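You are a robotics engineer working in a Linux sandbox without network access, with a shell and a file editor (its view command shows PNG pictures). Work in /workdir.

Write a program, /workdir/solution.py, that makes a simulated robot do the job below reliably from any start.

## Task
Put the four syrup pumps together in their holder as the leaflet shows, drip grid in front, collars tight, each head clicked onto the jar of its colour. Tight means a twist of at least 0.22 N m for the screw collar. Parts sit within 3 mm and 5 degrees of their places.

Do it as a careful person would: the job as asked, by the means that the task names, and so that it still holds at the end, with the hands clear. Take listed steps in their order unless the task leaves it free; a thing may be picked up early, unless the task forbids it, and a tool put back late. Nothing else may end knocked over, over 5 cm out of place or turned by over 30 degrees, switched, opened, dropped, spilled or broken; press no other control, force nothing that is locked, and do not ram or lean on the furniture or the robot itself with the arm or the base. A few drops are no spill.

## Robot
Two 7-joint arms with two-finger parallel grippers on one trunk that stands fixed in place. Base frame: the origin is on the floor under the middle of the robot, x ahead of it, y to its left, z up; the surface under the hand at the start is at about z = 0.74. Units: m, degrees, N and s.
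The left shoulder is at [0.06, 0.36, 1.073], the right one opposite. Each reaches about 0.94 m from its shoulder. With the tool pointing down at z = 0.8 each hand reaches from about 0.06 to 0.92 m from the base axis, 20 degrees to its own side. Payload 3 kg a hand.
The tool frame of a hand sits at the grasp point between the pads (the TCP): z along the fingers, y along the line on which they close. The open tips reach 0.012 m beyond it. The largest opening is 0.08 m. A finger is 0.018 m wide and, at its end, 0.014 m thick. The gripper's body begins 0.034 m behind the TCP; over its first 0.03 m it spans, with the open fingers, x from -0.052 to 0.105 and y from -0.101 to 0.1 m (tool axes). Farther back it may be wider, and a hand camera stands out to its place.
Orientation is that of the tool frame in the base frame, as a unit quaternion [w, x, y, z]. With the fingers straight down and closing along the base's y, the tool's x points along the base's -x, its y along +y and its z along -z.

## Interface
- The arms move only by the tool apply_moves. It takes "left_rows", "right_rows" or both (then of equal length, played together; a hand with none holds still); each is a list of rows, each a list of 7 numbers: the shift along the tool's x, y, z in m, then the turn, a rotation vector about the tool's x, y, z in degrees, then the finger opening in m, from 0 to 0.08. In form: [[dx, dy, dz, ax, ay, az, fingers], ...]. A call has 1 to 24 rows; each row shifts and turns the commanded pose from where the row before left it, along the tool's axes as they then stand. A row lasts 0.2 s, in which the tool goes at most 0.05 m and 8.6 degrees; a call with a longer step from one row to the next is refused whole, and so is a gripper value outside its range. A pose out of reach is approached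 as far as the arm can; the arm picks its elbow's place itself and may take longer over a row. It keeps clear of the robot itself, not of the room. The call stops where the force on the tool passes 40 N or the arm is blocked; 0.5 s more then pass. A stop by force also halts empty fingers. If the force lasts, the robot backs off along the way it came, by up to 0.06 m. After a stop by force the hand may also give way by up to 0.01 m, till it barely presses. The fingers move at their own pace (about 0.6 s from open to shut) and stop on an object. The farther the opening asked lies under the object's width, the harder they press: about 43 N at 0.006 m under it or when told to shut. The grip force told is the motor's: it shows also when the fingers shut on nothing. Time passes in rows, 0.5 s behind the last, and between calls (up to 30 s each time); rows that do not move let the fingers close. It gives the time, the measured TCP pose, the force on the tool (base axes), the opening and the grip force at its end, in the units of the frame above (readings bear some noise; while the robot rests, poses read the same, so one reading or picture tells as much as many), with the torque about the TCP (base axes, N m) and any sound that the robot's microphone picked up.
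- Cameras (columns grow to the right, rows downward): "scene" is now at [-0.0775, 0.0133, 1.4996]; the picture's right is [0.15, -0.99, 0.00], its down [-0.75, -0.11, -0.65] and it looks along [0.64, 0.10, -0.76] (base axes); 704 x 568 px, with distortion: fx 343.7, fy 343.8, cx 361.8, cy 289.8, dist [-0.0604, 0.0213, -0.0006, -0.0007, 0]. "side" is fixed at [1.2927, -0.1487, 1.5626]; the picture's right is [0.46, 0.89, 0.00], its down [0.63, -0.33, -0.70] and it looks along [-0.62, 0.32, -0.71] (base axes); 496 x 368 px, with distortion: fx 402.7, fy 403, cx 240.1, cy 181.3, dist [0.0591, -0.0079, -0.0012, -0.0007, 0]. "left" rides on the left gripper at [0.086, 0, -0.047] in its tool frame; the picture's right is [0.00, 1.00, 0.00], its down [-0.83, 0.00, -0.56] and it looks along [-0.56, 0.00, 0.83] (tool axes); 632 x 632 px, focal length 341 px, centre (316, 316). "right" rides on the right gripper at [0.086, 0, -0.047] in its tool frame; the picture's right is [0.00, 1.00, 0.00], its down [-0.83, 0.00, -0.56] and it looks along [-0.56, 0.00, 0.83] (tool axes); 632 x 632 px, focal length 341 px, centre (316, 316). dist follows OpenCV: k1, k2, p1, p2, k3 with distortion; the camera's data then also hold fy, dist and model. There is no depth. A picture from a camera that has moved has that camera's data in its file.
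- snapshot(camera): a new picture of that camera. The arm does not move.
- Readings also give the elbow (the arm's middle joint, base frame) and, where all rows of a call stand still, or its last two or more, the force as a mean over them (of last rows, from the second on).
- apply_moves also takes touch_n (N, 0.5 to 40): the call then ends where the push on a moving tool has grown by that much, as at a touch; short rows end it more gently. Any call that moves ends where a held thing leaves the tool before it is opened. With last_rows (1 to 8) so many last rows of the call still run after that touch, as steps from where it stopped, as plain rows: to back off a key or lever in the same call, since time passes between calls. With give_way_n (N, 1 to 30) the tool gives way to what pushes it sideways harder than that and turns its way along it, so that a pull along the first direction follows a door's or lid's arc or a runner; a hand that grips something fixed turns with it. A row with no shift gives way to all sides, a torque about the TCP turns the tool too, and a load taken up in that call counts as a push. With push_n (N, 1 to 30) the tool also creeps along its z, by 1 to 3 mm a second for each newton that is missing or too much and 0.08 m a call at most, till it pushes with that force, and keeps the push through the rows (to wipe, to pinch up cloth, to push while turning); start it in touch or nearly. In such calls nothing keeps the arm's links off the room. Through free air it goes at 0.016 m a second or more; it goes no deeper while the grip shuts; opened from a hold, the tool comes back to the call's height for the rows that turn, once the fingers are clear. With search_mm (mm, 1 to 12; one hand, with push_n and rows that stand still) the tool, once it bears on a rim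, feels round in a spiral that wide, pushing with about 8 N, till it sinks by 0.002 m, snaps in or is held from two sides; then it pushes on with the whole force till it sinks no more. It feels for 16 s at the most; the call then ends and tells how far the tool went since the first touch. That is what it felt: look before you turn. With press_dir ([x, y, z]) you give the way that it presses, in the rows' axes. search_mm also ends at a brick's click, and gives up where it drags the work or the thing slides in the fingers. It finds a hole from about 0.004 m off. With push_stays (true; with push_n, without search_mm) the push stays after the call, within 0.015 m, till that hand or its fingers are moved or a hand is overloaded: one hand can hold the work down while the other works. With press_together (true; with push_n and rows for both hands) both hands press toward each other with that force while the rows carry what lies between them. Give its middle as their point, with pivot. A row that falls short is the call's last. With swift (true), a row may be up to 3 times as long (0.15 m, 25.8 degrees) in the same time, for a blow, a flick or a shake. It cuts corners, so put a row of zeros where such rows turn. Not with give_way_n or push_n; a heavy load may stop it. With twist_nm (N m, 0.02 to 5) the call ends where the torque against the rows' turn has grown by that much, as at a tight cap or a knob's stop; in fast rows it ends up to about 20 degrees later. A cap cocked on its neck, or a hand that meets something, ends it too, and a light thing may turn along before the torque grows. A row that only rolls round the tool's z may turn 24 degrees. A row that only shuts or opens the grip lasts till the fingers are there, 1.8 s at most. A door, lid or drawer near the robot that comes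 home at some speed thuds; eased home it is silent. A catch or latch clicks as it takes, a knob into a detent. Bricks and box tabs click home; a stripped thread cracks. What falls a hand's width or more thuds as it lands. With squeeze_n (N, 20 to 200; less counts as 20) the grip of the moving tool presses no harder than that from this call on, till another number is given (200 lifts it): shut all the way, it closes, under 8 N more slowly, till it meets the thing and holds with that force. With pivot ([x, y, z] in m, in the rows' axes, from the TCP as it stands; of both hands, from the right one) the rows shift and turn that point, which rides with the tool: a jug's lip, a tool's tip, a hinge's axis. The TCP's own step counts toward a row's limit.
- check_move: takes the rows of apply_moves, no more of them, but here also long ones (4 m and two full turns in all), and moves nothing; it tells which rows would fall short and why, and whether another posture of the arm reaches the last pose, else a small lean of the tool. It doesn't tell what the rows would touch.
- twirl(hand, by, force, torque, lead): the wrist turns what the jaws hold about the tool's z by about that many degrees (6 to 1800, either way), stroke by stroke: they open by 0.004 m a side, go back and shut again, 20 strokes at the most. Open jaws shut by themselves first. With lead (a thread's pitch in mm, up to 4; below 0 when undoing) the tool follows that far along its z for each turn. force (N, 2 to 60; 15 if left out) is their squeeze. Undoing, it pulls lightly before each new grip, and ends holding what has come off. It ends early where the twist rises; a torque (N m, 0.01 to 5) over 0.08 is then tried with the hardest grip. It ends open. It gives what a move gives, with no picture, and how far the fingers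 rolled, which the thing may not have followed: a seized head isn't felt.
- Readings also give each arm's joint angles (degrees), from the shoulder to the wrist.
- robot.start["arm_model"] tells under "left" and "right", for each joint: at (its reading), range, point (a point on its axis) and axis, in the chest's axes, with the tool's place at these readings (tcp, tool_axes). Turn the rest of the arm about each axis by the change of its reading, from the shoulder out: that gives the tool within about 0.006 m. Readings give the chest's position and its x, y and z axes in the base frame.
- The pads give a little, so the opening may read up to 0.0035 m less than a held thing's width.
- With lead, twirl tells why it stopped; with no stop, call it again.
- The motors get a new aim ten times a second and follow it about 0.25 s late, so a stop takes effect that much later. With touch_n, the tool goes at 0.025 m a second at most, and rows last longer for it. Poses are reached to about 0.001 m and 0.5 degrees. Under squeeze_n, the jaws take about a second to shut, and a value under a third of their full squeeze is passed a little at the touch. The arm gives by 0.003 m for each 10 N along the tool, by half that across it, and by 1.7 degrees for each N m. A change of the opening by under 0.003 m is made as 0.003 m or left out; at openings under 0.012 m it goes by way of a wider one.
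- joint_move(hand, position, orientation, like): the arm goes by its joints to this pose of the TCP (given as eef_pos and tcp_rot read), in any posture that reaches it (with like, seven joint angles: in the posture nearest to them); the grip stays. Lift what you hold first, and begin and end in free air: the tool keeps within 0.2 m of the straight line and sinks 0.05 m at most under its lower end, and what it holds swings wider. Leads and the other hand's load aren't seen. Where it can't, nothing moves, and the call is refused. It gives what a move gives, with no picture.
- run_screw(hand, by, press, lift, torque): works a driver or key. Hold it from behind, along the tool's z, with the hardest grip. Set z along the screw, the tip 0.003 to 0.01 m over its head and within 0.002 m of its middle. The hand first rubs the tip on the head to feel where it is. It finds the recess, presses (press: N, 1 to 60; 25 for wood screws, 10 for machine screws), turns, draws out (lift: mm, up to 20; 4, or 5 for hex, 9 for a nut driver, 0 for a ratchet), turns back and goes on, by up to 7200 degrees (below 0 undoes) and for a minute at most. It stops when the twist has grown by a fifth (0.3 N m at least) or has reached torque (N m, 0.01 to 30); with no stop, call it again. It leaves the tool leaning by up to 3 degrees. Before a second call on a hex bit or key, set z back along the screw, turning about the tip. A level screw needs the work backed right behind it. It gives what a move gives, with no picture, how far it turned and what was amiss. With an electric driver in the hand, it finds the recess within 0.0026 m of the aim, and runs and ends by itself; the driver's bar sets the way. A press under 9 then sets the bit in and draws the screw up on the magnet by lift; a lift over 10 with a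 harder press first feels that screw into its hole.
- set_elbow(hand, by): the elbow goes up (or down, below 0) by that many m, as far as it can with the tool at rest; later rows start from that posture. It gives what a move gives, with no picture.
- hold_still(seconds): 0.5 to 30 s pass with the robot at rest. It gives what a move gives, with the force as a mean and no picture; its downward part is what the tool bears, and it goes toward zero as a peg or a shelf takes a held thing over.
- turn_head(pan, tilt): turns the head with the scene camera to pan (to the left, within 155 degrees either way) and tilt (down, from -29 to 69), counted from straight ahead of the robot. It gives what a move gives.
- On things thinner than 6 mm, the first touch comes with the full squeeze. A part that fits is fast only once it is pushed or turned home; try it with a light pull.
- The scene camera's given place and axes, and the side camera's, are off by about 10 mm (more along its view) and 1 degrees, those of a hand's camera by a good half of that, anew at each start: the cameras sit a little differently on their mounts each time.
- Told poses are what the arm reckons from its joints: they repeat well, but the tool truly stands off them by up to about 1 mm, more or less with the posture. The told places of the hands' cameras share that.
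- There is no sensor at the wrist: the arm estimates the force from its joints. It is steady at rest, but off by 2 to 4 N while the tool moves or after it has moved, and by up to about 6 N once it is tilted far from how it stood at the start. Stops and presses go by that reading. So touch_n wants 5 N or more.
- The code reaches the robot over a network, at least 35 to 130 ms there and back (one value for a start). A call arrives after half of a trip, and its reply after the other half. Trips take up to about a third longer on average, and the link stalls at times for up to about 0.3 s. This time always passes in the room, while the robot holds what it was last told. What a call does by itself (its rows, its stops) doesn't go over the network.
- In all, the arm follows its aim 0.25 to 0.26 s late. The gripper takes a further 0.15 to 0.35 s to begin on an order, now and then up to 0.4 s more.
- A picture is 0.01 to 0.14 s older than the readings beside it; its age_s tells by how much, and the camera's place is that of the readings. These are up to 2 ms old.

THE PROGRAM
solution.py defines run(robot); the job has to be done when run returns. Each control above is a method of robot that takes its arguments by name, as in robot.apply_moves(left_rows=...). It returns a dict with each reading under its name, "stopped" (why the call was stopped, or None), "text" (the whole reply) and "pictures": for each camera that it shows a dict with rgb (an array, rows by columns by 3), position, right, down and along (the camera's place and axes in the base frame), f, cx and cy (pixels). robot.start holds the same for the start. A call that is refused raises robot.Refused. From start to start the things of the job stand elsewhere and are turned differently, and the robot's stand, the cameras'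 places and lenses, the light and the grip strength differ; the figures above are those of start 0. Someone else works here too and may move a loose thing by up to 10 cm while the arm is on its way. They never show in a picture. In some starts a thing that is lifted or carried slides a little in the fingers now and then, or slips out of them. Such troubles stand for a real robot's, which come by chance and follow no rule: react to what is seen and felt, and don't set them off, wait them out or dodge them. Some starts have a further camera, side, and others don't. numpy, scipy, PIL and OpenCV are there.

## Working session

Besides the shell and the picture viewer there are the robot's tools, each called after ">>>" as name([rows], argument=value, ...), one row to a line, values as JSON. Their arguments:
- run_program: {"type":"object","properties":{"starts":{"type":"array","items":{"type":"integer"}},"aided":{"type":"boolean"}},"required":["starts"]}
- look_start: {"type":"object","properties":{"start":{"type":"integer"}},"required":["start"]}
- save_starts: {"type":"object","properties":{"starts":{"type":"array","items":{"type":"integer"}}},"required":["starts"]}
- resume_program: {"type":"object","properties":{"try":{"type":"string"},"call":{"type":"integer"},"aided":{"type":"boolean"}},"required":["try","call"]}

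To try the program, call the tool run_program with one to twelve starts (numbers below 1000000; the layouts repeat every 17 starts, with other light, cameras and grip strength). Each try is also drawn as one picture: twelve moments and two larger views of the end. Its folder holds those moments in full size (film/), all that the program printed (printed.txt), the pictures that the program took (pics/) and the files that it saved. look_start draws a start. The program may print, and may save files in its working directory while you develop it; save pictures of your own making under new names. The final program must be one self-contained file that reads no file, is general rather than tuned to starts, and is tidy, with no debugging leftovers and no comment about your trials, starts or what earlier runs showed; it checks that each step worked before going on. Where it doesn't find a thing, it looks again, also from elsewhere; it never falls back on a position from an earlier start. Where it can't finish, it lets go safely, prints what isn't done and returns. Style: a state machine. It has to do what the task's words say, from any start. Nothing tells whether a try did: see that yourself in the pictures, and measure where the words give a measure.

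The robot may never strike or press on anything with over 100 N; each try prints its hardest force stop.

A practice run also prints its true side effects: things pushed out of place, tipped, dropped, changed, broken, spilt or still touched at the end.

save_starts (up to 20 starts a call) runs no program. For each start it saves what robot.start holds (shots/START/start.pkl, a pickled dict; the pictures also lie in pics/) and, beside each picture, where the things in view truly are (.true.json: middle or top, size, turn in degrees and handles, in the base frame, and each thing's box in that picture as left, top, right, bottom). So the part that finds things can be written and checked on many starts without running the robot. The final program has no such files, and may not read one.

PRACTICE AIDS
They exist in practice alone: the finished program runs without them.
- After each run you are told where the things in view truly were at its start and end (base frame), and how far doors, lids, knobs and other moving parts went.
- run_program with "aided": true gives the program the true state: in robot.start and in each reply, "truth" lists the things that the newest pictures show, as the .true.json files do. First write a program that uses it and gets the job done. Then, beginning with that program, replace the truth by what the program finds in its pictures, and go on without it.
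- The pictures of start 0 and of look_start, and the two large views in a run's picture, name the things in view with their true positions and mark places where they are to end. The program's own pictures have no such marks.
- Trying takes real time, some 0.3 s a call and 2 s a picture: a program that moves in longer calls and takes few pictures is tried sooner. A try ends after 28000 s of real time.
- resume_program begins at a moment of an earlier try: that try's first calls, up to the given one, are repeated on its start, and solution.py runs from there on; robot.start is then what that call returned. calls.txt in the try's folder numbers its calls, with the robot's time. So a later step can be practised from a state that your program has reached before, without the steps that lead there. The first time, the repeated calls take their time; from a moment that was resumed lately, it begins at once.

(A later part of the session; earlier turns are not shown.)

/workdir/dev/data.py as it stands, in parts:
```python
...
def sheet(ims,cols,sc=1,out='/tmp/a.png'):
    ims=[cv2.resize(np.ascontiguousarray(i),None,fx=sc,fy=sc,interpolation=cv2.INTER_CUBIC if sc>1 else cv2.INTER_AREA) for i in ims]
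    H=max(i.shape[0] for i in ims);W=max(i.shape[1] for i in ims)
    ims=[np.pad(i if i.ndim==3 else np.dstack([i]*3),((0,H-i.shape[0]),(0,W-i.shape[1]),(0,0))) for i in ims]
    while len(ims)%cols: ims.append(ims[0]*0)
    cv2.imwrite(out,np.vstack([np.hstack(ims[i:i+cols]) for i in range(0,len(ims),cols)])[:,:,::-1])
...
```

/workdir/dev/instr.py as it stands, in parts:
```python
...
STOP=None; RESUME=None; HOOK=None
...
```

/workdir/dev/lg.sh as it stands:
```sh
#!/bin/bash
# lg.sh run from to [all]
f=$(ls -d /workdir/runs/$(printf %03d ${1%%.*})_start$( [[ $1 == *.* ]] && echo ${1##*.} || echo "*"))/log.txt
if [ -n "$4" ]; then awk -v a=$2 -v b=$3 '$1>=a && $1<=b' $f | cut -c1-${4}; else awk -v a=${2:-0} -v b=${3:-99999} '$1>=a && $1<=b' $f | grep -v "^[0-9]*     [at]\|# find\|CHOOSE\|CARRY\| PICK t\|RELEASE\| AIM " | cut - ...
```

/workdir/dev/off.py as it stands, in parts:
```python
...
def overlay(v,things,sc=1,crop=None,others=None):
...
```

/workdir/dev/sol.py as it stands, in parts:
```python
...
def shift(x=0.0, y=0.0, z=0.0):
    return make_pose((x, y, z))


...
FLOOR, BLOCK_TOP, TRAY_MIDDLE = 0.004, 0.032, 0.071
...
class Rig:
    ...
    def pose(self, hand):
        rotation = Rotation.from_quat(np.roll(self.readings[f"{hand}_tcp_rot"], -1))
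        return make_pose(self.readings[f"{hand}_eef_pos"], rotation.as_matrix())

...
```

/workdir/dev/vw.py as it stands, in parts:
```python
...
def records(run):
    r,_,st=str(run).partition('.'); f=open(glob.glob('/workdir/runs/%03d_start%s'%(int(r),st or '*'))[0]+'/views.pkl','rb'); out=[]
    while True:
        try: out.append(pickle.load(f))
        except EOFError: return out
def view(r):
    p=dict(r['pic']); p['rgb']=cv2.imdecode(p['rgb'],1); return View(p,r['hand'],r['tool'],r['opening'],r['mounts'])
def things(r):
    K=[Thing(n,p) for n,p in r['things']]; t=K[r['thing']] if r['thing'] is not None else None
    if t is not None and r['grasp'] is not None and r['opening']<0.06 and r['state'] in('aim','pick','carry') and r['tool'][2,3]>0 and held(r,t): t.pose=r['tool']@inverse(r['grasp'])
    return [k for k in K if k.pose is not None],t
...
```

>>> run_program(starts=[1,10,12,13,15,8,14,9], aided=true)

```text
start 1: the program ran to its end; ended at 657 s after 386 calls; force stops 1, the hardest at 127 N; side effects: none; picture: runs/028_start1/film.png
truly, at the start (base frame, m): drip grid middle [0.801, 0.041, 0.75], turned -95.0 degrees; strawberry syrup jar middle [0.801, 0.276, 0.792], turned -98.0 degrees; pump body middle [0.802, -0.195, 0.752], turned 99.0 degrees; pineapple syrup jar middle [0.722, 0.273, 0.792], turned -92.0 degrees; pump body middle [0.718, 0.05, 0.777], turned -59.0 degrees; mint syrup jar middle [0.838, 0.419, 0.792], turned -106.0 degrees; pump body middle [0.936, -0.287, 0.752], turned -90.0 degrees; grape syrup jar middle [0.739, 0.367, 0.792], turned -83.0 degrees; pump body middle [0.776, -0.407, 0.752], turned 78.0 degrees; screw collar middle [0.602, -0.239, 0.749], turned -30.0 degrees; red pump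 head middle [0.62, 0.308, 0.754], turned 78.0 degrees; screw collar middle [0.604, -0.369, 0.749], turned -11.0 degrees; yellow pump head middle [0.739, 0.463, 0.754], turned -67.0 degrees; screw collar middle [0.64, -0.456, 0.749], turned 88.0 degrees; green pump head middle [0.563, 0.218, 0.754], turned -48.0 degrees; screw collar middle [0.681, -0.436, 0.749], turned -10.0 degrees
truly, at the end (base frame, m): drip grid middle [0.637, -0.019, 0.762], turned -90.0 degrees; strawberry syrup jar middle [0.801, 0.276, 0.792], turned -98.0 degrees; pump body middle [0.802, -0.195, 0.753], turned 99.0 degrees; pineapple syrup jar middle [0.722, 0.273, 0.792], turned -92.0 degrees; pump body middle [0.46, 0.081, 0.752], turned -70.0 degrees; mint syrup jar middle [0.838, 0.419, 0.792], turned -106.0 degrees; pump body middle [0.482, -0.099, 0.752], turned 151.0 degrees; grape syrup jar middle [0.739, 0.367, 0.792], turned -83.0 degrees; pump body middle [0.462, -0.321, 0.752], turned -122.0 degrees; screw collar middle [0.602, -0.239, 0.749], turned -30.0 degrees; red pump head middle [0.62, 0.308, 0.754], turned 78.0 degrees; screw collar middle [0.604, -0.369, 0.749], turned -11.0 degrees; yellow pump head middle [0.739, 0.463, 0.754], turned -67.0 degrees; screw collar middle [0.64, -0.456, 0.749], turned 88.0 degrees; green pump head middle [0.563, 0.218, 0.754], turned -48.0 degrees; screw collar middle [0.681, -0.436, 0.749], turned -10.0 degrees
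settle: the grid does not go down into its tray
pick: the hand was stopped: stopped in row 1 (right hand): the force on the tool passed its limit at 127 N (the readings are from after the stop); the commanded pose is now the measured one
No grid can be taken.
No grid can be taken.
dev stop
Not done: grid not fitted, red jar not fitted, yellow jar not fitted, green jar not fitted, purple jar not fitted, body not fitted, body not fitted, body not fitted, body not fitted, collar not fitted, collar not fitted, collar not fitted, collar not fitted, red head not fitted, yellow head not fitted, green head not fitted, purple head not fitted
calls 386 t 657 real 714 cpu 113

start 10: the program ran to its end; ended at 636 s after 316 calls; force stops 0; side effects: none; picture: runs/028_start10/film.png
truly, at the start (base frame, m): drip grid middle [0.755, 0.15, 0.75], turned -90.0 degrees; strawberry syrup jar middle [0.866, 0.436, 0.792], turned 15.0 degrees; pump body middle [0.46, 0.011, 0.752], turned 173.0 degrees; pineapple syrup jar middle [0.73, 0.403, 0.792], turned 58.0 degrees; pump body middle [0.653, -0.068, 0.758], turned 103.0 degrees; mint syrup jar middle [0.823, 0.568, 0.792], turned 105.0 degrees; pump body middle [0.755, -0.28, 0.758], turned 100.0 degrees; grape syrup jar middle [0.723, 0.494, 0.792], turned -83.0 degrees; pump body middle [0.797, -0.387, 0.752], turned -108.0 degrees; screw collar middle [0.583, -0.077, 0.749], turned -63.0 degrees; red pump head middle [0.46, 0.419, 0.754], turned -70.0 degrees; screw collar middle [0.524, -0.171, 0.749], turned -156.0 degrees; yellow pump head middle [0.619, 0.603, 0.754], turned -76.0 degrees; screw collar middle [0.526, -0.329, 0.749], turned 37.0 degrees; green pump head middle [0.493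, 0.291, 0.754], turned -110.0 degrees; screw collar middle [0.679, -0.28, 0.749], turned -89.0 degrees
truly, at the end (base frame, m): drip grid middle [0.584, 0.151, 0.754], turned -90.0 degrees; strawberry syrup jar middle [0.654, 0.284, 0.796], turned 0.0 degrees; pump body middle [0.46, 0.011, 0.753], turned 173.0 degrees; pineapple syrup jar middle [0.659, 0.109, 0.803], turned -26.0 degrees; pump body middle [0.439, 0.182, 0.752], turned 154.0 degrees; mint syrup jar middle [0.823, 0.568, 0.792], turned 105.0 degrees; pump body middle [0.755, -0.28, 0.758], turned 100.0 degrees; grape syrup jar middle [0.656, 0.015, 0.796], turned -90.0 degrees; pump body middle [0.797, -0.387, 0.752], turned -108.0 degrees; screw collar middle [0.583, -0.077, 0.749], turned -63.0 degrees; red pump head middle [0.46, 0.419, 0.754], turned -70.0 degrees; screw collar middle [0.524, -0.171, 0.749], turned -156.0 degrees; yellow pump head middle [0.619, 0.603, 0.754], turned -76.0 degrees; screw collar middle [0.526, -0.329, 0.749], turned 37.0 degrees; green pump head middle [0.493, 0.291, 0.754], turned -110.0 degrees; screw collar middle [0.679, -0.28, 0.749], turned -89.0 degrees
release: the yellow jar does not seem to sit right
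The yellow jar is not in its seat.
No jar can be taken.
No jar can be taken.
Not done: yellow jar not fitted, green jar not fitted, body not fitted, body not fitted, body not fitted, body not fitted, collar not fitted, collar not fitted, collar not fitted, collar not fitted, red head not fitted, yellow head not fitted, green head not fitted, purple head not fitted
calls 316 t 636 real 987 cpu 320

start 12: the program ran to its end; ended at 1358 s after 608 calls; force stops 0; side effects: none; picture: runs/028_start12/film.png
truly, at the start (base frame, m): drip grid middle [0.73, 0.117, 0.75], turned -91.0 degrees; strawberry syrup jar middle [0.752, 0.411, 0.792], turned -82.0 degrees; pump body middle [0.705, -0.318, 0.752], turned -51.0 degrees; pineapple syrup jar middle [0.675, 0.41, 0.792], turned -94.0 degrees; pump body middle [0.908, -0.179, 0.752], turned 144.0 degrees; mint syrup jar middle [0.817, 0.538, 0.792], turned -105.0 degrees; pump body middle [0.763, -0.294, 0.752], turned 10.0 degrees; grape syrup jar middle [0.668, 0.489, 0.792], turned -80.0 degrees; pump body middle [0.5, -0.371, 0.752], turned 87.0 degrees; screw collar middle [0.492, -0.08, 0.749], turned -143.0 degrees; red pump head middle [0.472, 0.37, 0.754], turned -104.0 degrees; screw collar middle [0.507, -0.165, 0.749], turned -21.0 degrees; yellow pump head middle [0.615, 0.604, 0.754], turned 90.0 degrees; screw collar middle [0.454, -0.249, 0.749], turned 82.0 degrees; green pump head middle [0.579, 0.408, 0.754], turned -123.0 degrees; screw collar middle [0.596, -0.21, 0.749], turned -98.0 degrees
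truly, at the end (base frame, m): drip grid middle [0.584, 0.15, 0.754], turned -90.0 degrees; strawberry syrup jar middle [0.655, 0.285, 0.796], turned -89.0 degrees; pump body middle [0.656, 0.104, 0.825], turned 82.0 degrees; pineapple syrup jar middle [0.655, 0.195, 0.796], turned -89.0 degrees; pump body middle [0.655, 0.195, 0.825], turned 133.0 degrees; mint syrup jar middle [0.655, 0.104, 0.796], turned -89.0 degrees; pump body middle [0.655, 0.014, 0.825], turned 0.0 degrees; grape syrup jar middle [0.655, 0.014, 0.796], turned -89.0 degrees; pump body middle [0.656, 0.285, 0.825], turned 118.0 degrees; screw collar middle [0.655, 0.014, 0.844], turned -153.0 degrees; red pump head middle [0.634, 0.285, 0.894], turned -90.0 degrees; screw collar middle [0.655, 0.104, 0.844], turned -28.0 degrees; yellow pump head middle [0.632, 0.195, 0.894], turned -91.0 degrees; screw collar middle [0.655, 0.195, 0.844], turned 80.0 degrees; green pump head middle [0.634, 0.104, 0.893], turned -90.0 degrees; screw collar middle [0.655, 0.285, 0.844], turned -55.0 degrees
The four pumps stand finished in their holder.
calls 608 t 1358 real 1486 cpu 109

start 13: the program ran to its end; ended at 1446 s after 701 calls; force stops 0; side effects: none; picture: runs/028_start13/film.png
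truly, at the start (base frame, m): drip grid middle [0.795, -0.01, 0.75], turned -95.0 degrees; strawberry syrup jar middle [0.845, 0.302, 0.792], turned -58.0 degrees; pump body middle [0.482, -0.179, 0.752], turned -84.0 degrees; pineapple syrup jar middle [0.715, 0.254, 0.792], turned 174.0 degrees; pump body middle [0.707, -0.228, 0.752], turned 99.0 degrees; mint syrup jar middle [0.723, 0.439, 0.792], turned -117.0 degrees; pump body middle [0.578, -0.462, 0.752], turned -12.0 degrees; grape syrup jar middle [0.749, 0.352, 0.792], turned -93.0 degrees; pump body middle [0.9, -0.297, 0.753], turned 25.0 degrees; screw collar middle [0.603, -0.219, 0.749], turned -7.0 degrees; red pump head middle [0.513, 0.309, 0.754], turned -85.0 degrees; screw collar middle [0.532, -0.334, 0.749], turned -84.0 degrees; yellow pump head middle [0.509, 0.445, 0.754], turned -58.0 degrees; screw collar middle [0.618, -0.3, 0.749], turned 158.0 degrees; green pump head middle [0.604, 0.246, 0.754], turned -101.0 degrees; screw collar middle [0.648, -0.453, 0.749], turned -101.0 degrees
truly, at the end (base frame, m): drip grid middle [0.634, 0.001, 0.754], turned -90.0 degrees; strawberry syrup jar middle [0.705, 0.135, 0.796], turned -89.0 degrees; pump body middle [0.706, -0.046, 0.825], turned 90.0 degrees; pineapple syrup jar middle [0.705, 0.045, 0.796], turned -178.0 degrees; pump body middle [0.706, 0.135, 0.825], turned 4.0 degrees; mint syrup jar middle [0.706, -0.046, 0.796], turned -180.0 degrees; pump body middle [0.706, -0.136, 0.825], turned -8.0 degrees; grape syrup jar middle [0.706, -0.136, 0.796], turned -89.0 degrees; pump body middle [0.705, 0.045, 0.825], turned 48.0 degrees; screw collar middle [0.705, 0.045, 0.844], turned -15.0 degrees; red pump head middle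 [0.684, 0.135, 0.895], turned -90.0 degrees; screw collar middle [0.705, 0.135, 0.844], turned 159.0 degrees; yellow pump head middle [0.683, 0.045, 0.894], turned -90.0 degrees; screw collar middle [0.706, -0.136, 0.844], turned 163.0 degrees; green pump head middle [0.684, -0.046, 0.894], turned -90.0 degrees; screw collar middle [0.706, -0.046, 0.844], turned -109.0 degrees
release: the body is no longer where it was
carry: the hand was stopped: stopped in row 6 (left hand): the held thing left the tool; the commanded pose is now the measured one
The four pumps stand finished in their holder.
calls 701 t 1446 real 1587 cpu 102

start 15: the program ran to its end; ended at 627 s after 287 calls; force stops 0; side effects: none; picture: runs/028_start15/film.png
truly, at the start (base frame, m): drip grid middle [0.802, 0.003, 0.75], turned -91.0 degrees; strawberry syrup jar middle [0.811, 0.271, 0.792], turned -109.0 degrees; pump body middle [0.464, -0.035, 0.752], turned 44.0 degrees; pineapple syrup jar middle [0.724, 0.264, 0.792], turned -101.0 degrees; pump body middle [0.882, -0.318, 0.752], turned -17.0 degrees; mint syrup jar middle [0.893, 0.372, 0.792], turned -66.0 degrees; pump body middle [0.609, -0.364, 0.753], turned 114.0 degrees; grape syrup jar middle [0.725, 0.35, 0.792], turned -92.0 degrees; pump body middle [0.808, -0.52, 0.758], turned 58.0 degrees; screw collar middle [0.566, -0.238, 0.749], turned -155.0 degrees; red pump head middle [0.553, 0.312, 0.754], turned -103.0 degrees; screw collar middle [0.537, -0.316, 0.749], turned -110.0 degrees; yellow pump head middle [0.717, 0.453, 0.754], turned 76.0 degrees; screw collar middle [0.614, -0.477, 0.749], turned 93.0 degrees; green pump head middle [0.519, 0.167, 0.754], turned -101.0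 degrees; screw collar middle [0.751, -0.467, 0.749], turned -87.0 degrees
truly, at the end (base frame, m): drip grid middle [0.634, -0.019, 0.758], turned -90.0 degrees; strawberry syrup jar middle [0.811, 0.271, 0.792], turned -109.0 degrees; pump body middle [0.464, -0.035, 0.752], turned 44.0 degrees; pineapple syrup jar middle [0.724, 0.264, 0.792], turned -101.0 degrees; pump body middle [0.438, -0.201, 0.752], turned 57.0 degrees; mint syrup jar middle [0.893, 0.372, 0.792], turned -66.0 degrees; pump body middle [0.609, -0.364, 0.753], turned 114.0 degrees; grape syrup jar middle [0.725, 0.35, 0.792], turned -92.0 degrees; pump body middle [0.461, -0.513, 0.753], turned -94.0 degrees; screw collar middle [0.566, -0.238, 0.749], turned -155.0 degrees; red pump head middle [0.553, 0.312, 0.754], turned -103.0 degrees; screw collar middle [0.537, -0.316, 0.749], turned -110.0 degrees; yellow pump head middle [0.717, 0.453, 0.754], turned 76.0 degrees; screw collar middle [0.614, -0.477, 0.749], turned 93.0 degrees; green pump head middle [0.519, 0.167, 0.754], turned -101.0 degrees; screw collar middle [0.751, -0.467, 0.749], turned -87.0 degrees
release: the body is no longer where it was
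settle: the grid does not go down into its tray
slide: the grid's top is not felt
No grid can be taken.
Not done: grid not fitted, red jar not fitted, yellow jar not fitted, green jar not fitted, purple jar not fitted, body not fitted, body not fitted, body not fitted, body not fitted, collar not fitted, collar not fitted, collar not fitted, collar not fitted, red head not fitted, yellow head not fitted, green head not fitted, purple head not fitted
calls 287 t 627 real 858 cpu 308

start 8: the program ran to its end; ended at 655 s after 427 calls; force stops 1, the hardest at 50 N; side effects: none; picture: runs/028_start8/film.png
truly, at the start (base frame, m): drip grid middle [0.538, 0.048, 0.75], turned 95.0 degrees; strawberry syrup jar middle [0.479, -0.24, 0.792], turned 103.0 degrees; pump body middle [0.673, 0.581, 0.752], turned 76.0 degrees; pineapple syrup jar middle [0.586, -0.175, 0.792], turned 85.0 degrees; pump body middle [0.919, 0.454, 0.752], turned -7.0 degrees; mint syrup jar middle [0.477, -0.372, 0.792], turned 128.0 degrees; pump body middle [0.493, 0.49, 0.752], turned -12.0 degrees; grape syrup jar middle [0.578, -0.325, 0.792], turned 84.0 degrees; pump body middle [0.72, 0.188, 0.758], turned -171.0 degrees; screw collar middle [0.758, 0.261, 0.749], turned -6.0 degrees; red pump head middle [0.705, -0.262, 0.754], turned 73.0 degrees; screw collar middle [0.848, 0.266, 0.749], turned 87.0 degrees; yellow pump head middle [0.722, -0.39, 0.754], turned 66.0 degrees; screw collar middle [0.73, 0.356, 0.749], turned -117.0 degrees; green pump head middle [0.805, -0.157, 0.754], turned -145.0 degrees; screw collar middle [0.665, 0.474, 0.749], turned 96.0 degrees
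truly, at the end (base frame, m): drip grid middle [0.715, 0.069, 0.758], turned 90.0 degrees; strawberry syrup jar middle [0.479, -0.24, 0.792], turned 103.0 degrees; pump body middle [0.673, 0.581, 0.753], turned 76.0 degrees; pineapple syrup jar middle [0.586, -0.175, 0.792], turned 85.0 degrees; pump body middle [0.828, 0.464, 0.753], turned -6.0 degrees; mint syrup jar middle [0.477, -0.372, 0.792], turned 128.0 degrees; pump body middle [0.461, 0.519, 0.752], turned -31.0 degrees; grape syrup jar middle [0.578, -0.325, 0.792], turned 84.0 degrees; pump body middle [0.521, 0.1, 0.752], turned 170.0 degrees; screw collar middle [0.758, 0.261, 0.749], turned -6.0 degrees; red pump head middle [0.705, -0.262, 0.754], turned 73.0 degrees; screw collar middle [0.848, 0.266, 0.749], turned 87.0 degrees; yellow pump head middle [0.722, -0.39, 0.754], turned 66.0 degrees; screw collar middle [0.73, 0.356, 0.749], turned -117.0 degrees; green pump head middle [0.805, -0.157, 0.754], turned -145.0 degrees; screw collar middle [0.665, 0.474, 0.749], turned 96.0 degrees
settle: the grid does not go down into its tray
pick: the hand was stopped: stopped in row 1 (left hand): the force on the tool passed its limit at 50 N (the readings are from after the stop); the commanded pose is now the measured one
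pick: the fingers do not hold the grid
No grid can be taken.
dev stop
Not done: grid not fitted, red jar not fitted, yellow jar not fitted, green jar not fitted, purple jar not fitted, body not fitted, body not fitted, body not fitted, body not fitted, collar not fitted, collar not fitted, collar not fitted, collar not fitted, red head not fitted, yellow head not fitted, green head not fitted, purple head not fitted
calls 427 t 655 real 677 cpu 87

start 14: the program ran to its end; ended at 1514 s after 698 calls; force stops 0; side effects: none; picture: runs/028_start14/film.png
truly, at the start (base frame, m): drip grid middle [0.567, -0.082, 0.75], turned 93.0 degrees; strawberry syrup jar middle [0.487, -0.257, 0.792], turned 96.0 degrees; pump body middle [0.655, 0.181, 0.753], turned 112.0 degrees; pineapple syrup jar middle [0.569, -0.323, 0.792], turned 101.0 degrees; pump body middle [0.482, 0.217, 0.752], turned -173.0 degrees; mint syrup jar middle [0.42, -0.413, 0.792], turned 60.0 degrees; pump body middle [0.852, 0.31, 0.752], turned -162.0 degrees; grape syrup jar middle [0.594, -0.444, 0.792], turned 74.0 degrees; pump body middle [0.709, 0.092, 0.758], turned 172.0 degrees; screw collar middle [0.753, 0.21, 0.749], turned -35.0 degrees; red pump head middle [0.827, -0.348, 0.754], turned 97.0 degrees; screw collar middle [0.728, 0.328, 0.749], turned 104.0 degrees; yellow pump head middle [0.857, -0.505, 0.754], turned 83.0 degrees; screw collar middle [0.617, 0.452, 0.749], turned 173.0 degrees; green pump head middle [0.697, -0.329, 0.754], turned 63.0 degrees; screw collar middle [0.712, 0.411, 0.749], turned 97.0 degrees
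truly, at the end (base frame, m): drip grid middle [0.717, -0.051, 0.754], turned 90.0 degrees; strawberry syrup jar middle [0.646, -0.185, 0.796], turned 90.0 degrees; pump body middle [0.646, -0.095, 0.825], turned -60.0 degrees; pineapple syrup jar middle [0.645, -0.095, 0.796], turned 91.0 degrees; pump body middle [0.646, -0.004, 0.825], turned 116.0 degrees; mint syrup jar middle [0.646, -0.005, 0.796], turned 91.0 degrees; pump body middle [0.646, 0.085, 0.825], turned -91.0 degrees; grape syrup jar middle [0.645, 0.086, 0.796], turned 90.0 degrees; pump body middle [0.646, -0.185, 0.825], turned -131.0 degrees; screw collar middle [0.645, 0.086, 0.844], turned -43.0 degrees; red pump head middle [0.668, -0.185, 0.894], turned 90.0 degrees; screw collar middle [0.646, -0.005, 0.844], turned 90.0 degrees; yellow pump head middle [0.668, -0.095, 0.894], turned 90.0 degrees; screw collar middle [0.646, -0.185, 0.844], turned 166.0 degrees; green pump head middle [0.668, -0.005, 0.894], turned 90.0 degrees; screw collar middle [0.645, -0.095, 0.844], turned 95.0 degrees
pick: the left hand has no free way
The four pumps stand finished in their holder.
calls 698 t 1514 real 1689 cpu 108

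start 9: the program ran to its end; ended at 605 s after 329 calls; force stops 0; side effects: none; picture: runs/028_start9/film.png
truly, at the start (base frame, m): drip grid middle [0.724, 0.162, 0.75], turned -88.0 degrees; strawberry syrup jar middle [0.849, 0.437, 0.792], turned -107.0 degrees; pump body middle [0.632, 0.184, 0.813], turned -103.0 degrees; pineapple syrup jar middle [0.743, 0.407, 0.792], turned -122.0 degrees; pump body middle [0.598, 0.006, 0.758], turned -169.0 degrees; mint syrup jar middle [0.762, 0.517, 0.792], turned -173.0 degrees; pump body middle [0.857, -0.177, 0.752], turned 132.0 degrees; grape syrup jar middle [0.675, 0.499, 0.792], turned -71.0 degrees; pump body middle [0.504, -0.097, 0.753], turned 48.0 degrees; screw collar middle [0.445, -0.067, 0.749], turned -98.0 degrees; red pump head middle [0.583, 0.466, 0.754], turned -98.0 degrees; screw collar middle [0.438, -0.149, 0.749], turned -106.0 degrees; yellow pump head middle [0.528, 0.599, 0.754], turned -90.0 degrees; screw collar middle [0.537, -0.272, 0.749], turned -95.0 degrees; green pump head middle [0.437, 0.373, 0.754], turned -95.0 degrees; screw collar middle [0.706, -0.315, 0.749], turned -96.0 degrees
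truly, at the end (base frame, m): drip grid middle [0.584, 0.149, 0.754], turned -90.0 degrees; strawberry syrup jar middle [0.654, 0.286, 0.796], turned -90.0 degrees; pump body middle [0.461, 0.244, 0.752], turned 57.0 degrees; pineapple syrup jar middle [0.656, 0.196, 0.796], turned -90.0 degrees; pump body middle [0.489, 0.057, 0.753], turned -175.0 degrees; mint syrup jar middle [0.789, 0.393, 0.768], turned 176.0 degrees; pump body middle [0.581, -0.401, 0.753], turned -148.0 degrees; grape syrup jar middle [0.655, 0.014, 0.796], turned -90.0 degrees; pump body middle [0.42, 0.1, 0.752], turned 41.0 degrees; screw collar middle [0.445, -0.067, 0.749], turned -98.0 degrees; red pump head middle [0.583, 0.466, 0.754], turned -98.0 degrees; screw collar middle [0.438, -0.149, 0.749], turned -106.0 degrees; yellow pump head middle [0.528, 0.599, 0.754], turned -90.0 degrees; screw collar middle [0.537, -0.272, 0.749], turned -95.0 degrees; green pump head middle [0.437, 0.373, 0.754], turned -95.0 degrees; screw collar middle [0.706, -0.315, 0.749], turned -96.0 degrees
carry: the hand was stopped: stopped in row 5 (left hand): the held thing left the tool; the commanded pose is now the measured one
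No jar can be taken.
Not done: green jar not fitted, body not fitted, body not fitted, body not fitted, body not fitted, collar not fitted, collar not fitted, collar not fitted, collar not fitted, red head not fitted, yellow head not fitted, green head not fitted, purple head not fitted
calls 329 t 604 real 690 cpu 98
```

```bash
cd /workdir/dev; cat > lg2.sh <<'E'
#!/bin/bash
# compact full log without joints
./lg.sh $1 $2 $3 400 | sed -E 's/\[[-0-9]+(, [-0-9]+){6}\]//; s/ +/ /g; s/stopped in row ([0-9]+).*hand\): /STOP\1 /; s/apply //; s/the force on the tool changed.*//' | cut -c1-${4:-120}
E
chmod +x lg2.sh; for s in 1 15 8; do ./lg.sh 28.$s | grep -i "grid\|!!!" | cut -c1-110 | head -14; done
```

```text
69   # watch grid q0.16 n39 [0. 0. 0.] [0. 0. 0.] err [0.6 0.1 0. ]
106   plan PICK left grid [0.8   0.041 0.767] lean20 c1.1 [ 0.  0. 27.] skew0 tray c2.7 cpu2
112   # sight grid q0.74 n77 [0.3 0.8 0. ] [ 0.  0. -0.] err [ 0.3 -0.7  0. ]
115   # sight grid q0.61 n83 [0.1 0.3 0. ] [ 0.  0. -0.] err [ 0.2 -0.9  0. ]
120   # check_load grid q0.52 n70 [-0.   0.3 -1.1] [ 1.  -0.1  0.1] err [ 0.1 -1.4  0.1]
120   # check_load grid q0.58 n71 [ 0.1  0.8 -2.8] [ 1.7 -0.2 -0. ] err [-0.  -1.9  1.8]
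126   # check_load grid q0.29 n70 [ 0.  -0.3 -0.1] [-0.8 -0.  -0.1] err [ 0.3 -1.3  0.9]
126   # check_load grid q0.47 n76 [ 0.   1.2 -3.7] [2.5 0.  0.1] err [ 0.3 -2.8  4.5]
129   # check_load grid q0.48 n76 [-0.  -0.  -0.2] [-0.1  0.   0. ] err [ 0.3 -3.2  4.5]
129   # check_load grid q0.46 n78 [-0.1  0.5 -1.4] [0.9 0.1 0. ] err [ 0.3 -3.7  5.7]
129 FIT t226 left grid
134   # sits grid q0.81 n75 [-0.7 -0.7 -0.3] [ 0.6 -0.3 -0.1] err [ 1.7 -3.1  4.3]
134   plan SETTLE left grid [ 0.634 -0.     0.776] lean0 c0.0 cpu0
134 SETTLE t234 left grid
63 !!! TROUBLE the body is no longer where it was
127   plan PICK left grid [0.801 0.002 0.765] lean11 c2.2 [ 0.  0. 25.] skew0 tray c3.3 cpu2
131   # sight grid q0.77 n83 [0.  1.3 0. ] [ 0.   0.  -0.2] err [0.7 0.2 0. ]
134   # sight grid q0.87 n85 [0.1 0.9 0. ] [0. 0. 0.] err [ 0.7 -0.8  0. ]
139   # check_load grid q0.82 n74 [ 0.1  0.3 -0.4] [ 1.2 -0.1  0.1] err [ 0.7 -1.3  0.9]
139   # check_load grid q0.81 n74 [ 0.2 -0.4 -0.9] [ 1.1 -0.1  0.1] err [ 0.7 -0.6  1.4]
146   # check_load grid q0.61 n74 [ 0.1 -0.  -0.2] [-0.1 -0.  -0.2] err [ 0.9 -0.7  1.4]
146   # check_load grid q0.76 n73 [ 0.2  0.6 -1.1] [ 0.6 -0.1  0.1] err [ 0.7 -1.4  2.3]
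146 FIT t250 left grid
151   # sits grid q0.87 n83 [ 0.1 -0.   1.1] [-2.6 -0.3  0.7] err [ 0.8 -1.   2.9]
151   plan SETTLE right grid [ 0.634 -0.001  0.776] lean0 c0.0 cpu0
151 SETTLE t258 right grid
174 !!! TROUBLE the grid does not go down into its tray
174 RECOVER t318 right grid
100   plan PICK right grid [0.537 0.047 0.765] lean0 c0.0 [ 0.  0. 25.] skew0 tray c1.7 cpu2
106   # sight grid q0.96 n91 [-0. -1.  0.] [ 0.   0.  -0.2] err [0.7 1.6 0. ]
110   # sight grid q0.94 n85 [ 0.1 -1.3  0. ] [0.  0.  0.1] err [0.6 2.9 0. ]
115   # check_load grid q0.92 n62 [-0.  -0.1 -0.4] [-0.5 -0.   0.1] err [-0.5  4.1  0.3]
115   # check_load grid q0.85 n67 [ 0.1 -0.5 -1.4] [-1.5 -0.2 -0.2] err [-0.7  4.5  1.3]
121   # check_load grid q0.58 n75 [ 0.  -0.4 -0.9] [-1.3  0.  -0.2] err [0.3 4.5 1.4]
121   # check_load grid q0.72 n75 [ 0.1 -0.5 -2. ] [-1.8 -0.  -0.1] err [0.2 4.7 2.4]
121 FIT t206 right grid
126   # sits grid q0.89 n89 [ 1.1 -0.2 -0.4] [-0.8  0.2 -0.7] err [-0.3  5.   4.4]
126   plan SETTLE left grid [0.715 0.05  0.776] lean0 c0.0 cpu0
126 SETTLE t213 left grid
148 !!! TROUBLE the grid does not go down into its tray
148 RECOVER t272 left grid
189   plan PICK left grid [0.72  0.047 0.781] lean20 c3.0 [ 0.  0. 25.] skew0 tray c4.3 cpu1
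```

```bash
cd /workdir/dev; ./lg2.sh 28.8 115 148 100 | grep -v "#"; ./lg2.sh 28.1 186 215 130 | tail -12; python - <<'E'
from vw import *
ims=[]
for run,c in (('28.8',106),('28.8',121),('28.8',126),('28.1',112),('28.1',129),('28.1',134)):
    r={r['call']:r for r in records(run)}[c]; v=view(r); K,t=things(r); ims.append(cv2.resize(overlay(v,K),(480,480),interpolation=cv2.INTER_AREA))
    print([(t['centre'],t['tilt']) for t in r['truth'] if 'grid' in t['name']], (K[0].pose@shift(TRAY_MIDDLE))[:2,3])
sheet(ims,3)
E
```

```text
115 CARRY t199 right grid
116 r 3 [0.5378, 0.0433, 0.8206] [0.5, 0.9, -1.4] 0.0497 
117 r 8 [0.7148, 0.0486, 0.8201] [-1.0, 0.1, -0.7] 0.0497 
118 r 2 [0.7156, 0.051, 0.815] [-1.7, 0.5, -1.1] 0.0497 
118 AIM t204 right grid
119 r 2 [0.7157, 0.0509, 0.815] [-1.6, 0.5, -1.3] 0.0497 
121 FIT t206 right grid
122 r 8 T8 [0.7155, 0.0505, 0.7887] [-1.3, 0.6, -0.6] 0.0497 
122 RELEASE t208 right grid
123 r 1 [0.7155, 0.0504, 0.7888] [-1.9, 0.7, -0.3] 0.0595 
124 r 12 [0.7155, 0.0503, 0.8895] [-1.4, 1.0, -0.2] 0.0595 
126 CHOOSE t213
126 plan SETTLE left grid [0.715 0.05 0.776] lean0 c0.0 cpu0
126 SETTLE t213 left grid
127 r 17 [0.5768, -0.5608, 1.1284] [-0.3, 2.6, -1.3] 0.0595 
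128 l 15 [0.7148, 0.0503, 0.8896] [-0.8, 0.1, 1.5] 0.0398 
129 l 24 T8 [0.7153, 0.0502, 0.7967] [-1.7, -0.8, 0.8] 0.0398 
130 l 2 T8 [0.7152, 0.0505, 0.7885] [-1.4, 1.0, 2.6] 0.0398 
131 l 16 T6 [0.7156, 0.0501, 0.7802] [-0.6, -0.5, 1.1] 0.0398 STOP16 
132 l 20 [0.715, 0.052, 0.7802] [-0.8, -2.4, 5.4] 0.0395 
133 l 3 [0.7145, 0.0535, 0.7845] [0.2, -1.7, -2.2] 0.0398 
134 l 3 [0.7152, 0.0503, 0.7897] [-0.2, 0.6, -0.7] 0.0398 
135 l 1 T8 [0.7153, 0.0497, 0.7885] [-0.8, 1.4, 0.3] 0.0398 
136 l 16 T6 [0.7153, 0.0496, 0.78] [1.8, -0.1, 2.7] 0.0398 STOP13 
137 l 24 [0.7155, 0.0478, 0.7796] [-3.0, -4.7, 4.9] 0.0393 
138 l 3 [0.7157, 0.0529, 0.7797] [0.0, -4.0, 4.0] 0.0395 
139 l 3 [0.7157, 0.0549, 0.7845] [-0.5, -0.9, -1.0] 0.0398 
140 l 3 [0.7155, 0.05, 0.7906] [-0.3, 0.1, -0.9] 0.0398 
141 l 1 T8 [0.7149, 0.0506, 0.7875] [-1.5, 0.1, 0.9] 0.0398 
142 l 16 T6 [0.7153, 0.0505, 0.7797] [-0.1, -1.0, 1.2] 0.0398 STOP14 
143 l 24 [0.7107, 0.042, 0.7797] [-1.3, 2.0, 6.7] 0.04 
144 l 16 [0.7153, 0.0564, 0.7799] [0.0, -2.7, 2.3] 0.0396 
145 l 3 [0.7145, 0.058, 0.7839] [0.3, -2.0, -1.4] 0.0398 
146 l 3 [0.7159, 0.0506, 0.7909] [-0.3, 1.2, -2.3] 0.0398 
147 l 1 T8 [0.7147, 0.0496, 0.7878] [-0.4, 0.1, 0.1] 0.0398 
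148 l 16 T6 [0.7149, 0.0496, 0.7798] [0.8, -1.8, 2.1] 0.0398 STOP14 
148 !!! TROUBLE the grid does not go down into its tray
148 RECOVER t272 left grid
206 # sight grid q0.77 n92 [-0.1 -0.4 1.8] [-0.6 -0.4 -0.1] err [ 1. -1. -15.4]
207 r 20 T8 [0.6155, 0.0098, 0.8156] [-1.2, 0.1, 1.4] 0.0636 
209 # sight grid q0.76 n82 [-0.8 -0. -2.6] [-0.2 -0.9 -0.1] err [ 1.8 -1. -12.8]
210 r 9 T8 [0.6253, 0.01, 0.7822] [-2.1, 0.6, 1.5] 0.0636 
211 r 1 [0.6102, 0.0124, 0.7828] [-2.1, 0.7, 0.2] 0.0116 STOP1 the force on the tool passed its limit 
211 !!! TROUBLE the hand was stopped: STOP1 the force on the tool passed its limit at 127 N (the readings are from after the stop)
211 RECOVER t382 right grid
212 r 1 [0.6094, 0.0136, 0.7824] [-1.6, 0.6, 0.3] 0.0639 
213 r 13 [0.5983, 0.0127, 0.8902] [-1.6, 0.2, 0.1] 0.0639 
213 SURVEY t387
214 r 16 [0.5785, -0.5603, 1.1302] [-0.4, 0.9, -0.5] 0.0639 
215 joint r 0 [0.5788, -0.56, 1.13] [-0.2, 0.6, 0.5] 0.0639 
[([0.538, 0.048, 0.75], 0)] [0.71519974 0.05016549]
[([0.716, 0.055, 0.8], 1)] [0.71519974 0.05016549]
[([0.716, 0.055, 0.758], 1)] [0.71519974 0.05016549]
[([0.801, 0.041, 0.75], 0)] [ 6.34015595e-01 -1.61549627e-04]
[([0.634, -0.004, 0.803], 3)] [ 6.34015595e-01 -1.61549627e-04]
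[([0.635, -0.004, 0.758], 1)] [ 6.34015595e-01 -1.61549627e-04]
```

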